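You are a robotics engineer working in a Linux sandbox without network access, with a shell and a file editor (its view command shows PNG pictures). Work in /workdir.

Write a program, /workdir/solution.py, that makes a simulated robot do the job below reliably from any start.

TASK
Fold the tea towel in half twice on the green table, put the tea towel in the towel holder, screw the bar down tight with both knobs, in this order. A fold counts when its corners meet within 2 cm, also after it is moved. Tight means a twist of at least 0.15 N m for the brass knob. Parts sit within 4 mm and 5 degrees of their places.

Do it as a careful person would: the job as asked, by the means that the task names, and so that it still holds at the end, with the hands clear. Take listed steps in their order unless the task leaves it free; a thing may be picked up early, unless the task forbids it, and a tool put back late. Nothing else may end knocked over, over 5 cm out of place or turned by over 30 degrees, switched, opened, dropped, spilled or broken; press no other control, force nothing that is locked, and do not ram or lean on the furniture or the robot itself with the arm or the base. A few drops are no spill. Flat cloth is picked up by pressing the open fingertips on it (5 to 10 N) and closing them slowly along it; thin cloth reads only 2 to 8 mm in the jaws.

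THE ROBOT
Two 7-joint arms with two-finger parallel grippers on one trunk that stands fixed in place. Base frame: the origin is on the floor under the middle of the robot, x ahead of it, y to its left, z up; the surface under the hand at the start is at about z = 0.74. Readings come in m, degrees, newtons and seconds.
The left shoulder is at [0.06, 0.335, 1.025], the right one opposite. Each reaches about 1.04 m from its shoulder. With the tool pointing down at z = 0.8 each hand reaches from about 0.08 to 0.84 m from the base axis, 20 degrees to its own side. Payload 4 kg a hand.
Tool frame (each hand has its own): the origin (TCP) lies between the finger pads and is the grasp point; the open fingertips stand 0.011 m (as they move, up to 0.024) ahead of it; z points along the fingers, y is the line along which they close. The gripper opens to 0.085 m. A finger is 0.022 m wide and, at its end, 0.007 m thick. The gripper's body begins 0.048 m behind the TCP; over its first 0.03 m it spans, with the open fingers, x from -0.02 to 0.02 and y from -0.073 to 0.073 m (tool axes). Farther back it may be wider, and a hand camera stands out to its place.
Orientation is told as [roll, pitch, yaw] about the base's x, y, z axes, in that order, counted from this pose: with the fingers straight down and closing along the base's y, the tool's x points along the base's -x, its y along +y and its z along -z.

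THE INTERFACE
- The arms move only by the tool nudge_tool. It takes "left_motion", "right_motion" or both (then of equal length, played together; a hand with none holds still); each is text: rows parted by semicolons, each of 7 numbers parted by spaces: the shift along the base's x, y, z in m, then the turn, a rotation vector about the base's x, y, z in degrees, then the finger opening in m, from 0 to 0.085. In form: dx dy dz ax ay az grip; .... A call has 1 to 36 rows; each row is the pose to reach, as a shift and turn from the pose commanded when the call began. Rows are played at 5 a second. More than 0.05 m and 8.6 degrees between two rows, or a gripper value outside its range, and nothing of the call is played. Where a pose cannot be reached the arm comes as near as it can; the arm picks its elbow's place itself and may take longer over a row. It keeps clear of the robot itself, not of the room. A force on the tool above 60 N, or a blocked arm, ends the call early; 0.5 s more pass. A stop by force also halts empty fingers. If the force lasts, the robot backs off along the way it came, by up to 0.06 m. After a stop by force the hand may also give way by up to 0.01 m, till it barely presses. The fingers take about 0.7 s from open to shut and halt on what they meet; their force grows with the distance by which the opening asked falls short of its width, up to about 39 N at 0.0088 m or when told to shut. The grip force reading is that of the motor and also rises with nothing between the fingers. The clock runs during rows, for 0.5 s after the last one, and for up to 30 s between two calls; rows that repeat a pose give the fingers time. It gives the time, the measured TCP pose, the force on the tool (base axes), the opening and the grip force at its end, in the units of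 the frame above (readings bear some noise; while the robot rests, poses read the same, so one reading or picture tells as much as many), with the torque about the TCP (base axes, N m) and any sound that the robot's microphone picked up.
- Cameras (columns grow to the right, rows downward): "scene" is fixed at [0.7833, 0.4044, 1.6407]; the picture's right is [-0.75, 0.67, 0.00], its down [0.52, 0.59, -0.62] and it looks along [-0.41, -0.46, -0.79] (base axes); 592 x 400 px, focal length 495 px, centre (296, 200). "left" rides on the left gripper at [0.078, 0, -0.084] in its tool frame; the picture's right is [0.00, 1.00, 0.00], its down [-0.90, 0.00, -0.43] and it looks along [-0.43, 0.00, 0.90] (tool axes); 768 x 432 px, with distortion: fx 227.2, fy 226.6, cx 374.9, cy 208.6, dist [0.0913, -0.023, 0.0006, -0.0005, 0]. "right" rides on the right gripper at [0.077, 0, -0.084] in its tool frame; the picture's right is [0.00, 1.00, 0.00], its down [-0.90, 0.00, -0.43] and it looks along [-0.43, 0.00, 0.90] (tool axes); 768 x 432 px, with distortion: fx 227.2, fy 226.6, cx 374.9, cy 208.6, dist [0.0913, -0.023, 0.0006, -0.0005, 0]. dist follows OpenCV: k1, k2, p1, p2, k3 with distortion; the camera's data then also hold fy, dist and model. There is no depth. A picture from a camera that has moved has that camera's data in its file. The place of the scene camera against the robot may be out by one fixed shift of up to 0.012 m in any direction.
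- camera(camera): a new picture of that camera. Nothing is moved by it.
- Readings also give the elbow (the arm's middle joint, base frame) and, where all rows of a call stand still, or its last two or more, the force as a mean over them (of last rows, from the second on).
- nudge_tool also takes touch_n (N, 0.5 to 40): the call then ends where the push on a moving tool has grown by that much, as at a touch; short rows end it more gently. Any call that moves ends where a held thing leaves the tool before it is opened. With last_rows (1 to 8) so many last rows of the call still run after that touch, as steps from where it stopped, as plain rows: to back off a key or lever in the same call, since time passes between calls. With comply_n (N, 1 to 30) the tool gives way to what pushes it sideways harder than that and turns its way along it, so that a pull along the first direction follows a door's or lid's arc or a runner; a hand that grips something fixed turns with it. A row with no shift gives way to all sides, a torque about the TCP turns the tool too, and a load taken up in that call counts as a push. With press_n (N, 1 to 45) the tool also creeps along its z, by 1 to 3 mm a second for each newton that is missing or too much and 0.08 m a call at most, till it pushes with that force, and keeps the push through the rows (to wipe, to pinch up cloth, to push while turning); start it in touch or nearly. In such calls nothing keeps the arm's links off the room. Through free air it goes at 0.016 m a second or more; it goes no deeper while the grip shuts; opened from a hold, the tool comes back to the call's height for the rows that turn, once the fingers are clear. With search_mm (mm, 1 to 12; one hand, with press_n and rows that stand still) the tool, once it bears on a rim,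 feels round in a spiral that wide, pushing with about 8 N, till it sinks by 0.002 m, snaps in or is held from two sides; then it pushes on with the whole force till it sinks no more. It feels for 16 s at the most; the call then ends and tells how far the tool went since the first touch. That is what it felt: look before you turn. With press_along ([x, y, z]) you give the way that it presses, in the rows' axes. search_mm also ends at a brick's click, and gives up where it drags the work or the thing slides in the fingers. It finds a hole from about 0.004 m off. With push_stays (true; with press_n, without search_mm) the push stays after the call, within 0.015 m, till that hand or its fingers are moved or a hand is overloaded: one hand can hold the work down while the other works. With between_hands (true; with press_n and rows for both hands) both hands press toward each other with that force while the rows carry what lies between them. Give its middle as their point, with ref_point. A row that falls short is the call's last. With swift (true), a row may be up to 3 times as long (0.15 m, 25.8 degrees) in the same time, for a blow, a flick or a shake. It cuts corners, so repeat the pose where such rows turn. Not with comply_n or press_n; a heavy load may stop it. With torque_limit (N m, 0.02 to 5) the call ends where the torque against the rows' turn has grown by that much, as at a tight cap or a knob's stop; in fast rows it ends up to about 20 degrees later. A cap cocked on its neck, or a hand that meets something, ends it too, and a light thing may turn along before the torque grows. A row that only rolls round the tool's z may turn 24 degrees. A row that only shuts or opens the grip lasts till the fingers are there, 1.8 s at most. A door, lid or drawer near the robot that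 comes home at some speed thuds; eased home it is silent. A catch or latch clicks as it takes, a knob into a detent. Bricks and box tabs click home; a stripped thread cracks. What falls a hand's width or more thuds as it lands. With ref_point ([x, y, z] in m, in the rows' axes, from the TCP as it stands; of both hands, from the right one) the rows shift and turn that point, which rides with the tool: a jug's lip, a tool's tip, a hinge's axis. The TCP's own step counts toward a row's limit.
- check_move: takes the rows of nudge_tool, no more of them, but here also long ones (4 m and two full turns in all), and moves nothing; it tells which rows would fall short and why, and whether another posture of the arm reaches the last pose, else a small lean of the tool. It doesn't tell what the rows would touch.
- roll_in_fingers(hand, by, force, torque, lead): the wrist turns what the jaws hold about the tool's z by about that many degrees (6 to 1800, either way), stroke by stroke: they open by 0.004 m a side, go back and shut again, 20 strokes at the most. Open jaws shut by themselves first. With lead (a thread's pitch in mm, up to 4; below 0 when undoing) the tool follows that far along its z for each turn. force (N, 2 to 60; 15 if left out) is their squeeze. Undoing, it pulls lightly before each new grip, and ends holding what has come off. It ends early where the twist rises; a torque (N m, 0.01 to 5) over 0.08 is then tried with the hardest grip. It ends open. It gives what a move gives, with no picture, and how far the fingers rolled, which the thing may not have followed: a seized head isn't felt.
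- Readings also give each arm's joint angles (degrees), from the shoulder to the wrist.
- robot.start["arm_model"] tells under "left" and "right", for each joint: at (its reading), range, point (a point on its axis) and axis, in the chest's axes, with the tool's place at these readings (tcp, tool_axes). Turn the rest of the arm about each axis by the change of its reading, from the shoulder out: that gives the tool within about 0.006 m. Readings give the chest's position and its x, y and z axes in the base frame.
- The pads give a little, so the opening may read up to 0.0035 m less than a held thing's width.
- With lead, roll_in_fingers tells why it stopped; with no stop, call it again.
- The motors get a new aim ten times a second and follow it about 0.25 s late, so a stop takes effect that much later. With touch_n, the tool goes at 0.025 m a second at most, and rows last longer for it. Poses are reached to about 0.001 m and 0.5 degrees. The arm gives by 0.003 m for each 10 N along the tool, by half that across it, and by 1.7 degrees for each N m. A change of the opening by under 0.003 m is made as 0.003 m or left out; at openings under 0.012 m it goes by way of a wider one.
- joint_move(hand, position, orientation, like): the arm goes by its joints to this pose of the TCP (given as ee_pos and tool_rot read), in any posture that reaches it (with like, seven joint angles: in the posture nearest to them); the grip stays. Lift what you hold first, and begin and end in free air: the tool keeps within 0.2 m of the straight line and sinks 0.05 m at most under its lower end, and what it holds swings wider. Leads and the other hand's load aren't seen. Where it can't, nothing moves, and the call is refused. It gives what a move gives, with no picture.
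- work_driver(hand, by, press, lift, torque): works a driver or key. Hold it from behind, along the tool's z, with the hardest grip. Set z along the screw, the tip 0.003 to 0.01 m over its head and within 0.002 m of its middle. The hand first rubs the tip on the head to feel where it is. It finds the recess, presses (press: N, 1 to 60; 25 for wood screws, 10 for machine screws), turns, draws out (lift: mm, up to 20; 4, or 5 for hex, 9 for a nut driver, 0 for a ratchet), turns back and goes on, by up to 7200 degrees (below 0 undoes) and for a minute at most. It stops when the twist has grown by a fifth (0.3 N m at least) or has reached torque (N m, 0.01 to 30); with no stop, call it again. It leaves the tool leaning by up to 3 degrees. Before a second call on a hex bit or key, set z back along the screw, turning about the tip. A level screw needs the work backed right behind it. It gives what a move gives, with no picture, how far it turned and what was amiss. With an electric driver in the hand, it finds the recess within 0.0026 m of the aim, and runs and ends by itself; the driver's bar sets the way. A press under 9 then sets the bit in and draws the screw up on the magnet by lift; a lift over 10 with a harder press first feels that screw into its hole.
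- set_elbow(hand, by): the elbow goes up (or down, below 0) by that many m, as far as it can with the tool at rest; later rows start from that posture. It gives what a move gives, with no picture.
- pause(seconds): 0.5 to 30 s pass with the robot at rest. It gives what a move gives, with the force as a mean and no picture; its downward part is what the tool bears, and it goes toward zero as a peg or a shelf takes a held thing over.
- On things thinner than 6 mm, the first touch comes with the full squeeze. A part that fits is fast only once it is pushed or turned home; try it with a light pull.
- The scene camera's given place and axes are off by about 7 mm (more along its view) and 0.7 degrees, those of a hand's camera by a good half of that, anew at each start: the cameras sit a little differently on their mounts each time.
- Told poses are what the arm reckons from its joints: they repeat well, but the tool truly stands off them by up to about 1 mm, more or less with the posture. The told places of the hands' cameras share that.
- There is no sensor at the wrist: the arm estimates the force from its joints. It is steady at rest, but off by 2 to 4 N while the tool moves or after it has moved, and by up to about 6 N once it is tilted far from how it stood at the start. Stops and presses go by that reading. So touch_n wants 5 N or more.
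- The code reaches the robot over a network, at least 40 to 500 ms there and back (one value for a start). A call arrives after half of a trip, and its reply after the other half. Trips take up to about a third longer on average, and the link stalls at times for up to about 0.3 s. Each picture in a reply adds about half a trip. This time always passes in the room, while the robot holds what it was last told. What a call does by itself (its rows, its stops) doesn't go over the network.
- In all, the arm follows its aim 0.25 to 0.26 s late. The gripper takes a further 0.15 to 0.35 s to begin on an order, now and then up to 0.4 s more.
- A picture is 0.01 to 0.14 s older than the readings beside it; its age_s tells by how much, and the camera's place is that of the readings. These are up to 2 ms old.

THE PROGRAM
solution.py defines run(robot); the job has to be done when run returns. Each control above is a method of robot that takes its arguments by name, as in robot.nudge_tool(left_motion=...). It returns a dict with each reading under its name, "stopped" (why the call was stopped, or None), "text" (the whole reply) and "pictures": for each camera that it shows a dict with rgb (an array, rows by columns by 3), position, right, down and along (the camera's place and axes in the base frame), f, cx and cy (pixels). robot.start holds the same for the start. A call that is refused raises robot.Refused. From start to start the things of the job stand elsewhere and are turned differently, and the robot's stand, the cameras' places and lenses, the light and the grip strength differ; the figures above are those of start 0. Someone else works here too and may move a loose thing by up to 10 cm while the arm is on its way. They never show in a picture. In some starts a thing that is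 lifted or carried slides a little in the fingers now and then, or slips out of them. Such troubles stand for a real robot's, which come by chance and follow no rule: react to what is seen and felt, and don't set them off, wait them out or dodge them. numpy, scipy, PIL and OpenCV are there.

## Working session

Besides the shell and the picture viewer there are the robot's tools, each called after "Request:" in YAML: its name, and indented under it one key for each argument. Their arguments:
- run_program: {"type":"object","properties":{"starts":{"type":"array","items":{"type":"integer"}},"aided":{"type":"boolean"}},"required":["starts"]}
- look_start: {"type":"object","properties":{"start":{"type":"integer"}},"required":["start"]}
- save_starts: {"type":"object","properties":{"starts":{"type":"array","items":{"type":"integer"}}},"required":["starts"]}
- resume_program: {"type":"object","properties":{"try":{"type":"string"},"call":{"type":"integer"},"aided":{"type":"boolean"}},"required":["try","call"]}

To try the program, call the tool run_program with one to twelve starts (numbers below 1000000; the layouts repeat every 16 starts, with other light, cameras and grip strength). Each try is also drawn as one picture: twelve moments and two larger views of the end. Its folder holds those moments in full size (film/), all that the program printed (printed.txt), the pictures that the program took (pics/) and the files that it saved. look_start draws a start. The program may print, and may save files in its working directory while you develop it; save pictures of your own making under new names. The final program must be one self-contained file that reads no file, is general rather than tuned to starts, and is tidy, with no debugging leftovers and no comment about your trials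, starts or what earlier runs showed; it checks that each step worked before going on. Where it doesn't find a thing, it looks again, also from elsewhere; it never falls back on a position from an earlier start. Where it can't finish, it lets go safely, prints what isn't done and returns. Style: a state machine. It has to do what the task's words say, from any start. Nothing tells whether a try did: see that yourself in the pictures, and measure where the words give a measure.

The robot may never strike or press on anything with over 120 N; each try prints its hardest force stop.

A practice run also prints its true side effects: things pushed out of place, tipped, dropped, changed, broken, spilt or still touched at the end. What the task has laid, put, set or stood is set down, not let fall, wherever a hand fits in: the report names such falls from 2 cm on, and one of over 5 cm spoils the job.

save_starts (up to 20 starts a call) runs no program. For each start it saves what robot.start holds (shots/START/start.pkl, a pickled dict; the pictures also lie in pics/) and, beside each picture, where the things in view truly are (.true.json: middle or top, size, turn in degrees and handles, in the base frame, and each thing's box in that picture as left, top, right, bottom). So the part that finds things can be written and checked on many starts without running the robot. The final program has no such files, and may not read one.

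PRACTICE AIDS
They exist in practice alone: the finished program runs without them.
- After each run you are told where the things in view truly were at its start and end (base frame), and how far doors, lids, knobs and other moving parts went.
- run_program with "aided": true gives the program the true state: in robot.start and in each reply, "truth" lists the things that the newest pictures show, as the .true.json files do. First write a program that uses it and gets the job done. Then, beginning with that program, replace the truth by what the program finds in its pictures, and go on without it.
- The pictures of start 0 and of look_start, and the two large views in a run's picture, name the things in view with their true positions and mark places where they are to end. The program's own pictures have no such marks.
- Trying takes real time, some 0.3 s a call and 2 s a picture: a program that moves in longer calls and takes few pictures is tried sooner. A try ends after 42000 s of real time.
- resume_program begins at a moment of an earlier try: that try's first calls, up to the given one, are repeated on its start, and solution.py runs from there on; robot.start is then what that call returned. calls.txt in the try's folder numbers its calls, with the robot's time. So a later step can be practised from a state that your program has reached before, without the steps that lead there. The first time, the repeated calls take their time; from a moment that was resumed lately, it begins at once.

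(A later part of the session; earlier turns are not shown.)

Request:
run_program:
  starts: [236,237,238,239,240,241,242,243,244,245,246,247]

```text
start 236: the program ran to its end; ended at 1094 s after 439 calls; force stops 0; side effects: none; picture: runs/063_start236/film.png
truly, at the start (base frame, m): tea towel middle [0.585, 0.08, 0.741], its own corners [[0.802, -0.074, 0.741], [0.804, 0.237, 0.741], [0.366, 0.238, 0.741], [0.367, -0.077, 0.742]], 99% lying open; green table top [0.675, 0.29, 0.74], turned 90.0 degrees; towel holder top [0.515, -0.265, 0.748], turned -180.0 degrees; holder bar middle [0.508, -0.101, 0.748], turned 177.0 degrees; brass knob middle [0.73, -0.153, 0.749], turned 124.0 degrees; brass knob middle [0.77, -0.226, 0.749], turned 124.0 degrees; towel holder middle [0.515, -0.265, 0.772], turned -180.0 degrees
truly, at the end (base frame, m): tea towel middle [0.51, -0.265, 0.753], its own corners [[0.603, -0.187, 0.755], [0.594, -0.179, 0.749], [0.598, -0.179, 0.751], [0.599, -0.177, 0.756]], 25% lying open; green table top [0.675, 0.29, 0.74], turned 90.0 degrees; towel holder top [0.515, -0.265, 0.748], turned 180.0 degrees; holder bar middle [0.516, -0.265, 0.786], turned 180.0 degrees; brass knob middle [0.373, -0.264, 0.803], turned -116.0 degrees; brass knob middle [0.657, -0.266, 0.803], turned 14.0 degrees; towel holder middle [0.515, -0.265, 0.772], turned 180.0 degrees; yellow t-shirt middle [0.601, 0.53, 0.742], its own corners (two of the hem, then the upper outer ends) [[0.369, 0.364, 0.742], [0.369, 0.697, 0.742], [0.716, 0.783, 0.743], [0.716, 0.278, 0.743]], the middle of its top edge [0.804, 0.53, 0.742], 100% lying open
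After step 1 the left corners are 1 mm apart.
After step 1 the right corners are 5 mm apart.
clear_way: stopped in row 3 (right hand): the held thing left the tool; the commanded pose is now the measured one
After step 1 the left corners are 1 mm apart.
After step 1 the right corners are 4 mm apart.
After step 1 the left corners are 1 mm apart.
After step 1 the right corners are 5 mm apart.
After step 2 the left corners are 8 mm apart.
After step 3 the left corners are 7 mm apart.
The job is done.

start 237: the program ran to its end; ended at 909 s after 310 calls; force stops 0; side effects: none; picture: runs/063_start237/film.png
truly, at the start (base frame, m): tea towel middle [0.585, 0.08, 0.741], its own corners [[0.802, -0.074, 0.741], [0.804, 0.237, 0.741], [0.366, 0.238, 0.741], [0.367, -0.077, 0.742]], 99% lying open; green table top [0.675, 0.29, 0.74], turned 90.0 degrees; towel holder top [0.515, -0.265, 0.748], turned -180.0 degrees; holder bar middle [0.52, -0.109, 0.748], turned 175.0 degrees; brass knob middle [0.758, -0.139, 0.749], turned 71.0 degrees; brass knob middle [0.704, -0.208, 0.749], turned 121.0 degrees; towel holder middle [0.515, -0.265, 0.772], turned -180.0 degrees
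truly, at the end (base frame, m): tea towel middle [0.518, -0.26, 0.753], its own corners [[0.611, -0.187, 0.755], [0.607, -0.178, 0.749], [0.609, -0.177, 0.751], [0.61, -0.176, 0.755]], 25% lying open; towel holder top [0.516, -0.265, 0.748], turned -180.0 degrees; holder bar middle [0.516, -0.264, 0.786], turned -180.0 degrees; brass knob middle [0.374, -0.265, 0.803], turned -24.0 degrees; brass knob middle [0.658, -0.264, 0.803], turned 23.0 degrees; towel holder middle [0.516, -0.265, 0.772], turned -180.0 degrees; yellow t-shirt middle [0.601, 0.53, 0.742], its own corners (two of the hem, then the upper outer ends) [[0.369, 0.364, 0.742], [0.369, 0.697, 0.742], [0.716, 0.783, 0.743], [0.716, 0.278, 0.743]], the middle of its top edge [0.804, 0.53, 0.742], 100% lying open
After step 1 the left corners are 0 mm apart.
After step 1 the right corners are 5 mm apart.
After step 2 the left corners are 10 mm apart.
After step 3 the left corners are 9 mm apart.
The job is done.

start 238: the program ran to its end; ended at 1231 s after 511 calls; force stops 0; side effects: none; picture: runs/063_start238/film.png
truly, at the start (base frame, m): tea towel middle [0.585, 0.08, 0.741], its own corners [[0.802, -0.074, 0.741], [0.804, 0.237, 0.741], [0.366, 0.238, 0.741], [0.367, -0.077, 0.742]], 99% lying open; green table top [0.675, 0.29, 0.74], turned 90.0 degrees; towel holder top [0.515, -0.265, 0.748], turned -180.0 degrees; holder bar middle [0.544, -0.099, 0.748], turned -178.0 degrees; brass knob middle [0.76, -0.169, 0.749], turned 74.0 degrees; brass knob middle [0.716, -0.17, 0.749], turned 83.0 degrees; towel holder middle [0.515, -0.265, 0.772], turned -180.0 degrees
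truly, at the end (base frame, m): tea towel middle [0.5, -0.27, 0.753], its own corners [[0.587, -0.177, 0.756], [0.587, -0.185, 0.749], [0.587, -0.18, 0.75], [0.585, -0.168, 0.75]], 26% lying open; towel holder top [0.51, -0.268, 0.748], turned 179.0 degrees; holder bar middle [0.511, -0.267, 0.786], turned 179.0 degrees; brass knob middle [0.652, -0.271, 0.803], turned -90.0 degrees; brass knob middle [0.368, -0.266, 0.803], turned -20.0 degrees; towel holder middle [0.51, -0.268, 0.772], turned 179.0 degrees; yellow t-shirt middle [0.601, 0.53, 0.742], its own corners (two of the hem, then the upper outer ends) [[0.369, 0.364, 0.742], [0.369, 0.697, 0.742], [0.716, 0.783, 0.743], [0.716, 0.278, 0.743]], the middle of its top edge [0.804, 0.53, 0.742], 100% lying open
After step 1 the left corners are 1 mm apart.
After step 1 the right corners are 8 mm apart.
After step 2 the left corners are 13 mm apart.
After step 3 the left corners are 9 mm apart.
lay_bar: stopped in row 1 (right hand): the held thing left the tool; the commanded pose is now the measured one
set_knob: stopped (right hand): the held thing left the tool; the commanded pose is now the measured one
set_knob: stopped in row 3 (right hand): the held thing left the tool; the commanded pose is now the measured one
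The job is done.

start 239: the program ran to its end; ended at 916 s after 326 calls; force stops 0; side effects: none; picture: runs/063_start239/film.png
truly, at the start (base frame, m): tea towel middle [0.585, 0.08, 0.741], its own corners [[0.802, -0.074, 0.741], [0.804, 0.237, 0.741], [0.366, 0.238, 0.741], [0.367, -0.077, 0.742]], 99% lying open; green table top [0.675, 0.29, 0.74], turned 90.0 degrees; towel holder top [0.515, -0.265, 0.748], turned -180.0 degrees; holder bar middle [0.524, -0.109, 0.748], turned 174.0 degrees; brass knob middle [0.712, -0.113, 0.749], turned 101.0 degrees; brass knob middle [0.736, -0.234, 0.749], turned 87.0 degrees; towel holder middle [0.515, -0.265, 0.772], turned -180.0 degrees
truly, at the end (base frame, m): tea towel middle [0.516, -0.269, 0.751], its own corners [[0.613, -0.192, 0.756], [0.612, -0.187, 0.749], [0.614, -0.186, 0.751], [0.613, -0.184, 0.755]], 26% lying open; green table top [0.675, 0.29, 0.74], turned 90.0 degrees; towel holder top [0.516, -0.265, 0.748], turned -180.0 degrees; holder bar middle [0.515, -0.265, 0.786], turned -180.0 degrees; brass knob middle [0.374, -0.265, 0.803], turned 11.0 degrees; brass knob middle [0.658, -0.265, 0.803], turned -10.0 degrees; towel holder middle [0.516, -0.265, 0.772], turned -180.0 degrees; yellow t-shirt middle [0.601, 0.53, 0.742], its own corners (two of the hem, then the upper outer ends) [[0.369, 0.364, 0.742], [0.369, 0.697, 0.742], [0.716, 0.783, 0.743], [0.716, 0.278, 0.743]], the middle of its top edge [0.804, 0.53, 0.742], 100% lying open
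After step 1 the left corners are 0 mm apart.
After step 1 the right corners are 4 mm apart.
After step 2 the left corners are 9 mm apart.
After step 3 the left corners are 9 mm apart.
The job is done.

start 240: the program ran to its end; ended at 1166 s after 375 calls; force stops 0; side effects: none; picture: runs/063_start240/film.png
truly, at the start (base frame, m): tea towel middle [0.585, 0.08, 0.741], its own corners [[0.802, -0.075, 0.741], [0.804, 0.236, 0.741], [0.366, 0.237, 0.741], [0.367, -0.077, 0.742]], 99% lying open; green table top [0.675, 0.29, 0.74], turned 90.0 degrees; towel holder top [0.515, -0.265, 0.748], turned -180.0 degrees; holder bar middle [0.5, -0.097, 0.748], turned -179.0 degrees; brass knob middle [0.718, -0.122, 0.749], turned 95.0 degrees; brass knob middle [0.749, -0.183, 0.749], turned 97.0 degrees; towel holder middle [0.515, -0.265, 0.772], turned -180.0 degrees
truly, at the end (base frame, m): tea towel middle [0.513, -0.262, 0.752], its own corners [[0.613, -0.193, 0.755], [0.609, -0.183, 0.749], [0.611, -0.182, 0.751], [0.613, -0.181, 0.755]], 26% lying open; green table top [0.675, 0.29, 0.74], turned 90.0 degrees; towel holder top [0.508, -0.267, 0.748], turned -179.0 degrees; holder bar middle [0.507, -0.267, 0.786], turned -180.0 degrees; brass knob middle [0.366, -0.269, 0.803], turned 6.0 degrees; brass knob middle [0.65, -0.266, 0.803], turned 5.0 degrees; towel holder middle [0.508, -0.267, 0.772], turned -179.0 degrees; yellow t-shirt middle [0.601, 0.53, 0.742], its own corners (two of the hem, then the upper outer ends) [[0.37, 0.363, 0.742], [0.37, 0.696, 0.742], [0.716, 0.782, 0.743], [0.716, 0.278, 0.743]], the middle of its top edge [0.804, 0.53, 0.742], 100% lying open
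After step 1 the left corners are 1 mm apart.
After step 1 the right corners are 2 mm apart.
After step 2 the left corners are 11 mm apart.
After step 3 the left corners are 10 mm apart.
set_knob: the knob did not go onto the stud
The job is done.

start 241: the program ran to its end; ended at 1075 s after 423 calls; force stops 0; side effects: none; picture: runs/063_start241/film.png
truly, at the start (base frame, m): tea towel middle [0.585, 0.08, 0.741], its own corners [[0.802, -0.075, 0.741], [0.804, 0.236, 0.741], [0.366, 0.237, 0.741], [0.367, -0.077, 0.742]], 99% lying open; green table top [0.675, 0.29, 0.74], turned 90.0 degrees; towel holder top [0.515, -0.265, 0.748], turned -180.0 degrees; holder bar middle [0.517, -0.117, 0.748], turned 177.0 degrees; brass knob middle [0.743, -0.157, 0.749], turned 117.0 degrees; brass knob middle [0.713, -0.248, 0.749], turned 73.0 degrees; towel holder middle [0.515, -0.265, 0.772], turned -180.0 degrees
truly, at the end (base frame, m): tea towel middle [0.512, -0.263, 0.751], its own corners [[0.613, -0.19, 0.756], [0.609, -0.181, 0.749], [0.611, -0.18, 0.751], [0.611, -0.179, 0.757]], 26% lying open; towel holder top [0.516, -0.265, 0.748], turned -180.0 degrees; holder bar middle [0.517, -0.265, 0.786], turned -180.0 degrees; brass knob middle [0.374, -0.266, 0.803], turned 23.0 degrees; brass knob middle [0.658, -0.265, 0.803], turned -110.0 degrees; towel holder middle [0.516, -0.265, 0.772], turned -180.0 degrees; yellow t-shirt middle [0.601, 0.53, 0.742], its own corners (two of the hem, then the upper outer ends) [[0.37, 0.363, 0.742], [0.37, 0.696, 0.742], [0.716, 0.782, 0.743], [0.716, 0.278, 0.743]], the middle of its top edge [0.804, 0.53, 0.742], 100% lying open
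After step 1 the left corners are 1 mm apart.
After step 1 the right corners are 3 mm apart.
After step 2 the left corners are 8 mm apart.
After step 3 the left corners are 10 mm apart.
tighten_knob: the knob is not down tight
The job is done.

start 242: the program ran to its end; ended at 1044 s after 419 calls; force stops 0; side effects: none; picture: runs/063_start242/film.png
truly, at the start (base frame, m): tea towel middle [0.585, 0.08, 0.741], its own corners [[0.802, -0.075, 0.741], [0.804, 0.236, 0.741], [0.366, 0.237, 0.741], [0.367, -0.077, 0.742]], 99% lying open; green table top [0.675, 0.29, 0.74], turned 90.0 degrees; towel holder top [0.515, -0.265, 0.748], turned -180.0 degrees; holder bar middle [0.543, -0.095, 0.748], turned -180.0 degrees; brass knob middle [0.77, -0.173, 0.749], turned 67.0 degrees; brass knob middle [0.745, -0.125, 0.749], turned 75.0 degrees; towel holder middle [0.515, -0.265, 0.772], turned -180.0 degrees
truly, at the end (base frame, m): tea towel middle [0.518, -0.265, 0.751], its own corners [[0.618, -0.192, 0.755], [0.616, -0.184, 0.749], [0.617, -0.182, 0.751], [0.618, -0.182, 0.754]], 26% lying open; towel holder top [0.515, -0.266, 0.748], turned 180.0 degrees; holder bar middle [0.515, -0.265, 0.786], turned 180.0 degrees; brass knob middle [0.657, -0.266, 0.803], turned -48.0 degrees; brass knob middle [0.373, -0.265, 0.803], turned -22.0 degrees; towel holder middle [0.515, -0.266, 0.772], turned 180.0 degrees; yellow t-shirt middle [0.601, 0.53, 0.742], its own corners (two of the hem, then the upper outer ends) [[0.37, 0.363, 0.742], [0.37, 0.696, 0.742], [0.716, 0.782, 0.743], [0.716, 0.278, 0.743]], the middle of its top edge [0.804, 0.53, 0.742], 100% lying open
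After step 1 the left corners are 0 mm apart.
After step 1 the right corners are 4 mm apart.
After step 2 the left corners are 9 mm apart.
After step 3 the left corners are 11 mm apart.
set_knob: the knob has moved
set_knob: stopped in row 3 (right hand): the held thing left the tool; the commanded pose is now the measured one
set_knob: the knob could not be taken squarely where it was
The job is done.

start 243: the program ran to its end; ended at 949 s after 311 calls; force stops 0; side effects: none; picture: runs/063_start243/film.png
truly, at the start (base frame, m): tea towel middle [0.585, 0.08, 0.741], its own corners [[0.802, -0.074, 0.741], [0.804, 0.237, 0.741], [0.366, 0.238, 0.741], [0.367, -0.077, 0.742]], 99% lying open; green table top [0.675, 0.29, 0.74], turned 90.0 degrees; towel holder top [0.515, -0.265, 0.748], turned -180.0 degrees; holder bar middle [0.512, -0.113, 0.748], turned 174.0 degrees; brass knob middle [0.746, -0.096, 0.749], turned 69.0 degrees; brass knob middle [0.712, -0.143, 0.749], turned 83.0 degrees; towel holder middle [0.515, -0.265, 0.772], turned -180.0 degrees
truly, at the end (base frame, m): tea towel middle [0.517, -0.264, 0.752], its own corners [[0.617, -0.196, 0.754], [0.612, -0.186, 0.749], [0.614, -0.185, 0.751], [0.615, -0.183, 0.754]], 26% lying open; green table top [0.675, 0.29, 0.74], turned 90.0 degrees; towel holder top [0.515, -0.266, 0.748], turned 179.0 degrees; holder bar middle [0.514, -0.266, 0.786], turned 180.0 degrees; brass knob middle [0.657, -0.267, 0.803], turned -25.0 degrees; brass knob middle [0.373, -0.264, 0.803], turned -21.0 degrees; towel holder middle [0.515, -0.266, 0.772], turned 179.0 degrees; yellow t-shirt middle [0.601, 0.53, 0.742], its own corners (two of the hem, then the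 upper outer ends) [[0.369, 0.364, 0.742], [0.369, 0.697, 0.742], [0.716, 0.783, 0.743], [0.716, 0.278, 0.743]], the middle of its top edge [0.804, 0.53, 0.742], 100% lying open
After step 1 the left corners are 1 mm apart.
After step 1 the right corners are 4 mm apart.
After step 2 the left corners are 10 mm apart.
After step 3 the left corners are 12 mm apart.
The job is done.

start 244: the program ran to its end; ended at 912 s after 310 calls; force stops 0; side effects: none; picture: runs/063_start244/film.png
truly, at the start (base frame, m): tea towel middle [0.585, 0.08, 0.741], its own corners [[0.802, -0.074, 0.741], [0.804, 0.237, 0.741], [0.366, 0.238, 0.741], [0.367, -0.077, 0.742]], 99% lying open; green table top [0.675, 0.29, 0.74], turned 90.0 degrees; towel holder top [0.515, -0.265, 0.748], turned -180.0 degrees; holder bar middle [0.514, -0.119, 0.748], turned -178.0 degrees; brass knob middle [0.726, -0.111, 0.749], turned 80.0 degrees; brass knob middle [0.754, -0.249, 0.749], turned 66.0 degrees; towel holder middle [0.515, -0.265, 0.772], turned -180.0 degrees
truly, at the end (base frame, m): tea towel middle [0.509, -0.266, 0.753], its own corners [[0.601, -0.189, 0.755], [0.592, -0.179, 0.749], [0.595, -0.18, 0.75], [0.597, -0.178, 0.757]], 25% lying open; green table top [0.675, 0.29, 0.74], turned 90.0 degrees; towel holder top [0.515, -0.265, 0.748], turned -180.0 degrees; holder bar middle [0.516, -0.266, 0.786], turned -180.0 degrees; brass knob middle [0.373, -0.265, 0.803], turned -23.0 degrees; brass knob middle [0.657, -0.265, 0.803], turned -26.0 degrees; towel holder middle [0.515, -0.265, 0.772], turned -180.0 degrees; yellow t-shirt middle [0.601, 0.53, 0.742], its own corners (two of the hem, then the upper outer ends) [[0.369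, 0.364, 0.742], [0.369, 0.697, 0.742], [0.716, 0.783, 0.743], [0.716, 0.278, 0.743]], the middle of its top edge [0.804, 0.53, 0.742], 100% lying open
After step 1 the left corners are 0 mm apart.
After step 1 the right corners are 2 mm apart.
After step 2 the left corners are 10 mm apart.
After step 3 the left corners are 8 mm apart.
The job is done.

start 245: the program ran to its end; ended at 986 s after 377 calls; force stops 0; side effects: none; picture: runs/063_start245/film.png
truly, at the start (base frame, m): tea towel middle [0.585, 0.08, 0.741], its own corners [[0.802, -0.074, 0.741], [0.804, 0.237, 0.741], [0.366, 0.238, 0.741], [0.367, -0.077, 0.742]], 99% lying open; green table top [0.675, 0.29, 0.74], turned 90.0 degrees; towel holder top [0.515, -0.265, 0.748], turned -180.0 degrees; holder bar middle [0.515, -0.109, 0.748], turned -176.0 degrees; brass knob middle [0.759, -0.148, 0.749], turned 118.0 degrees; brass knob middle [0.72, -0.228, 0.749], turned 94.0 degrees; towel holder middle [0.515, -0.265, 0.772], turned -180.0 degrees
truly, at the end (base frame, m): tea towel middle [0.515, -0.266, 0.752], its own corners [[0.616, -0.193, 0.755], [0.613, -0.188, 0.749], [0.615, -0.187, 0.751], [0.618, -0.185, 0.753]], 26% lying open; green table top [0.675, 0.29, 0.74], turned 90.0 degrees; towel holder top [0.516, -0.265, 0.748], turned -180.0 degrees; holder bar middle [0.517, -0.265, 0.786], turned 180.0 degrees; brass knob middle [0.374, -0.265, 0.803], turned 23.0 degrees; brass knob middle [0.658, -0.265, 0.803], turned 4.0 degrees; towel holder middle [0.516, -0.265, 0.772], turned -180.0 degrees; yellow t-shirt middle [0.601, 0.53, 0.742], its own corners (two of the hem, then the upper outer ends) [[0.369, 0.364, 0.742], [0.369,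 0.697, 0.742], [0.716, 0.783, 0.743], [0.716, 0.278, 0.743]], the middle of its top edge [0.804, 0.53, 0.742], 100% lying open
After step 1 the left corners are 0 mm apart.
After step 1 the right corners are 8 mm apart.
fold_twice: the towel has moved
After step 1 the left corners are 1 mm apart.
After step 1 the right corners are 7 mm apart.
After step 2 the left corners are 9 mm apart.
After step 3 the left corners are 7 mm apart.
The job is done.

start 246: the program ran to its end; ended at 944 s after 352 calls; force stops 0; side effects: none; picture: runs/063_start246/film.png
truly, at the start (base frame, m): tea towel middle [0.585, 0.08, 0.741], its own corners [[0.802, -0.074, 0.741], [0.804, 0.237, 0.741], [0.366, 0.238, 0.741], [0.367, -0.077, 0.742]], 99% lying open; green table top [0.675, 0.29, 0.74], turned 90.0 degrees; towel holder top [0.515, -0.265, 0.748], turned -180.0 degrees; holder bar middle [0.595, -0.1, 0.748], turned 180.0 degrees; brass knob middle [0.758, -0.15, 0.749], turned 64.0 degrees; brass knob middle [0.765, -0.226, 0.749], turned 62.0 degrees; towel holder middle [0.515, -0.265, 0.772], turned -180.0 degrees
truly, at the end (base frame, m): tea towel middle [0.515, -0.267, 0.751], its own corners [[0.617, -0.2, 0.755], [0.616, -0.192, 0.749], [0.618, -0.192, 0.751], [0.62, -0.19, 0.755]], 25% lying open; green table top [0.675, 0.29, 0.74], turned 90.0 degrees; towel holder top [0.516, -0.265, 0.748], turned -180.0 degrees; holder bar middle [0.516, -0.265, 0.786], turned -180.0 degrees; brass knob middle [0.374, -0.265, 0.803], turned 47.0 degrees; brass knob middle [0.658, -0.264, 0.803], turned -117.0 degrees; towel holder middle [0.516, -0.265, 0.772], turned -180.0 degrees; yellow t-shirt middle [0.601, 0.53, 0.742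], its own corners (two of the hem, then the upper outer ends) [[0.369, 0.364, 0.742], [0.369, 0.697, 0.742], [0.716, 0.783, 0.743], [0.716, 0.278, 0.743]], the middle of its top edge [0.804, 0.53, 0.742], 100% lying open
After step 1 the left corners are 1 mm apart.
After step 1 the right corners are 5 mm apart.
After step 2 the left corners are 10 mm apart.
After step 3 the left corners are 10 mm apart.
set_knob: stopped (right hand): the held thing left the tool; the commanded pose is now the measured one
The job is done.

start 247: the program ran to its end; ended at 956 s after 318 calls; force stops 0; side effects: none; picture: runs/063_start247/film.png
truly, at the start (base frame, m): tea towel middle [0.585, 0.08, 0.741], its own corners [[0.802, -0.074, 0.741], [0.804, 0.237, 0.741], [0.366, 0.238, 0.741], [0.367, -0.077, 0.742]], 99% lying open; green table top [0.675, 0.29, 0.74], turned 90.0 degrees; towel holder top [0.515, -0.265, 0.748], turned -180.0 degrees; holder bar middle [0.5, -0.105, 0.748], turned -176.0 degrees; brass knob middle [0.695, -0.098, 0.749], turned 69.0 degrees; brass knob middle [0.712, -0.163, 0.749], turned 119.0 degrees; towel holder middle [0.515, -0.265, 0.772], turned -180.0 degrees
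truly, at the end (base frame, m): tea towel middle [0.516, -0.261, 0.752], its own corners [[0.616, -0.192, 0.754], [0.61, -0.182, 0.749], [0.612, -0.181, 0.751], [0.613, -0.181, 0.755]], 26% lying open; towel holder top [0.515, -0.265, 0.748], turned 180.0 degrees; holder bar middle [0.515, -0.265, 0.786], turned 180.0 degrees; brass knob middle [0.373, -0.264, 0.803], turned -24.0 degrees; brass knob middle [0.657, -0.266, 0.803], turned 19.0 degrees; towel holder middle [0.515, -0.265, 0.772], turned 180.0 degrees; yellow t-shirt middle [0.601, 0.53, 0.742], its own corners (two of the hem, then the upper outer ends) [[0.369, 0.364, 0.742], [0.369, 0.697, 0.742], [0.716, 0.783, 0.743], [0.716, 0.278, 0.743]], the middle of its top edge [0.804, 0.53, 0.742], 100% lying open
After step 1 the left corners are 1 mm apart.
After step 1 the right corners are 7 mm apart.
After step 2 the left corners are 8 mm apart.
After step 3 the left corners are 9 mm apart.
The job is done.
```

```bash
cd /workdir && cmp solution.py runs/063_start236/solution.py && echo identical && wc -l solution.py && python3 -m py_compile solution.py && ls runs | tail -15 && grep -n -i -E "open\(|pickle|truth|imwrite|\.save\(|start [0-9]|trial|debug" solution.py | head
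```

```text
identical
1652 solution.py
061_start224
062_start224
063_start236
063_start237
063_start238
063_start239
063_start240
063_start241
063_start242
063_start243
063_start244
063_start245
063_start246
063_start247
solution_058.py
```

View /workdir/runs/063_start241/film.png

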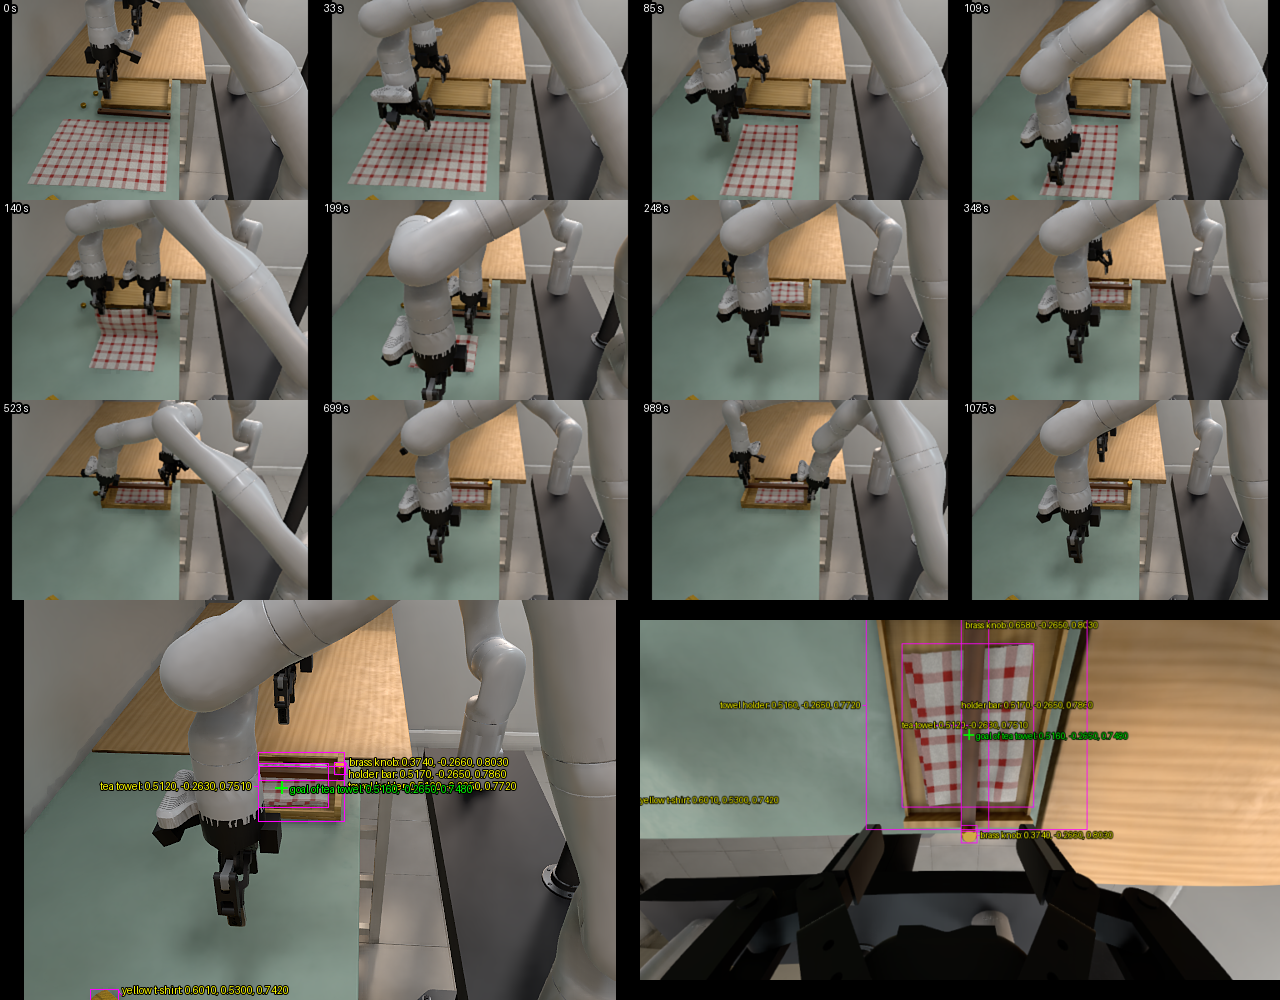

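```bash
cd /workdir && ls runs/063_start236; for s in $(seq 236 247); do echo "== $s"; grep -v -E "^\s*$" runs/063_start$s/printed.txt | cut -c1-170 | tail -14; done
```

```text
calls.txt
film
film.png
pics
printed.txt
solution.py
== 236
After step 1 the left corners are 1 mm apart.
After step 1 the right corners are 5 mm apart.
clear_way: stopped in row 3 (right hand): the held thing left the tool; the commanded pose is now the measured one
After step 1 the left corners are 1 mm apart.
After step 1 the right corners are 4 mm apart.
After step 1 the left corners are 1 mm apart.
After step 1 the right corners are 5 mm apart.
After step 2 the left corners are 8 mm apart.
After step 3 the left corners are 7 mm apart.
The job is done.
== 237
After step 1 the left corners are 0 mm apart.
After step 1 the right corners are 5 mm apart.
After step 2 the left corners are 10 mm apart.
After step 3 the left corners are 9 mm apart.
The job is done.
== 238
After step 1 the left corners are 1 mm apart.
After step 1 the right corners are 8 mm apart.
After step 2 the left corners are 13 mm apart.
After step 3 the left corners are 9 mm apart.
lay_bar: stopped in row 1 (right hand): the held thing left the tool; the commanded pose is now the measured one
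set_knob: stopped (right hand): the held thing left the tool; the commanded pose is now the measured one
set_knob: stopped in row 3 (right hand): the held thing left the tool; the commanded pose is now the measured one
The job is done.
== 239
After step 1 the left corners are 0 mm apart.
After step 1 the right corners are 4 mm apart.
After step 2 the left corners are 9 mm apart.
After step 3 the left corners are 9 mm apart.
The job is done.
== 240
After step 1 the left corners are 1 mm apart.
After step 1 the right corners are 2 mm apart.
After step 2 the left corners are 11 mm apart.
After step 3 the left corners are 10 mm apart.
set_knob: the knob did not go onto the stud
The job is done.
== 241
After step 1 the left corners are 1 mm apart.
After step 1 the right corners are 3 mm apart.
After step 2 the left corners are 8 mm apart.
After step 3 the left corners are 10 mm apart.
tighten_knob: the knob is not down tight
The job is done.
== 242
After step 1 the left corners are 0 mm apart.
After step 1 the right corners are 4 mm apart.
After step 2 the left corners are 9 mm apart.
After step 3 the left corners are 11 mm apart.
set_knob: the knob has moved
set_knob: stopped in row 3 (right hand): the held thing left the tool; the commanded pose is now the measured one
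set_knob: the knob could not be taken squarely where it was
The job is done.
== 243
After step 1 the left corners are 1 mm apart.
After step 1 the right corners are 4 mm apart.
After step 2 the left corners are 10 mm apart.
After step 3 the left corners are 12 mm apart.
The job is done.
== 244
After step 1 the left corners are 0 mm apart.
After step 1 the right corners are 2 mm apart.
After step 2 the left corners are 10 mm apart.
After step 3 the left corners are 8 mm apart.
The job is done.
== 245
After step 1 the left corners are 0 mm apart.
After step 1 the right corners are 8 mm apart.
fold_twice: the towel has moved
After step 1 the left corners are 1 mm apart.
After step 1 the right corners are 7 mm apart.
After step 2 the left corners are 9 mm apart.
After step 3 the left corners are 7 mm apart.
The job is done.
== 246
After step 1 the left corners are 1 mm apart.
After step 1 the right corners are 5 mm apart.
After step 2 the left corners are 10 mm apart.
After step 3 the left corners are 10 mm apart.
set_knob: stopped (right hand): the held thing left the tool; the commanded pose is now the measured one
The job is done.
== 247
After step 1 the left corners are 1 mm apart.
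After step 1 the right corners are 7 mm apart.
After step 2 the left corners are 8 mm apart.
After step 3 the left corners are 9 mm apart.
The job is done.
```

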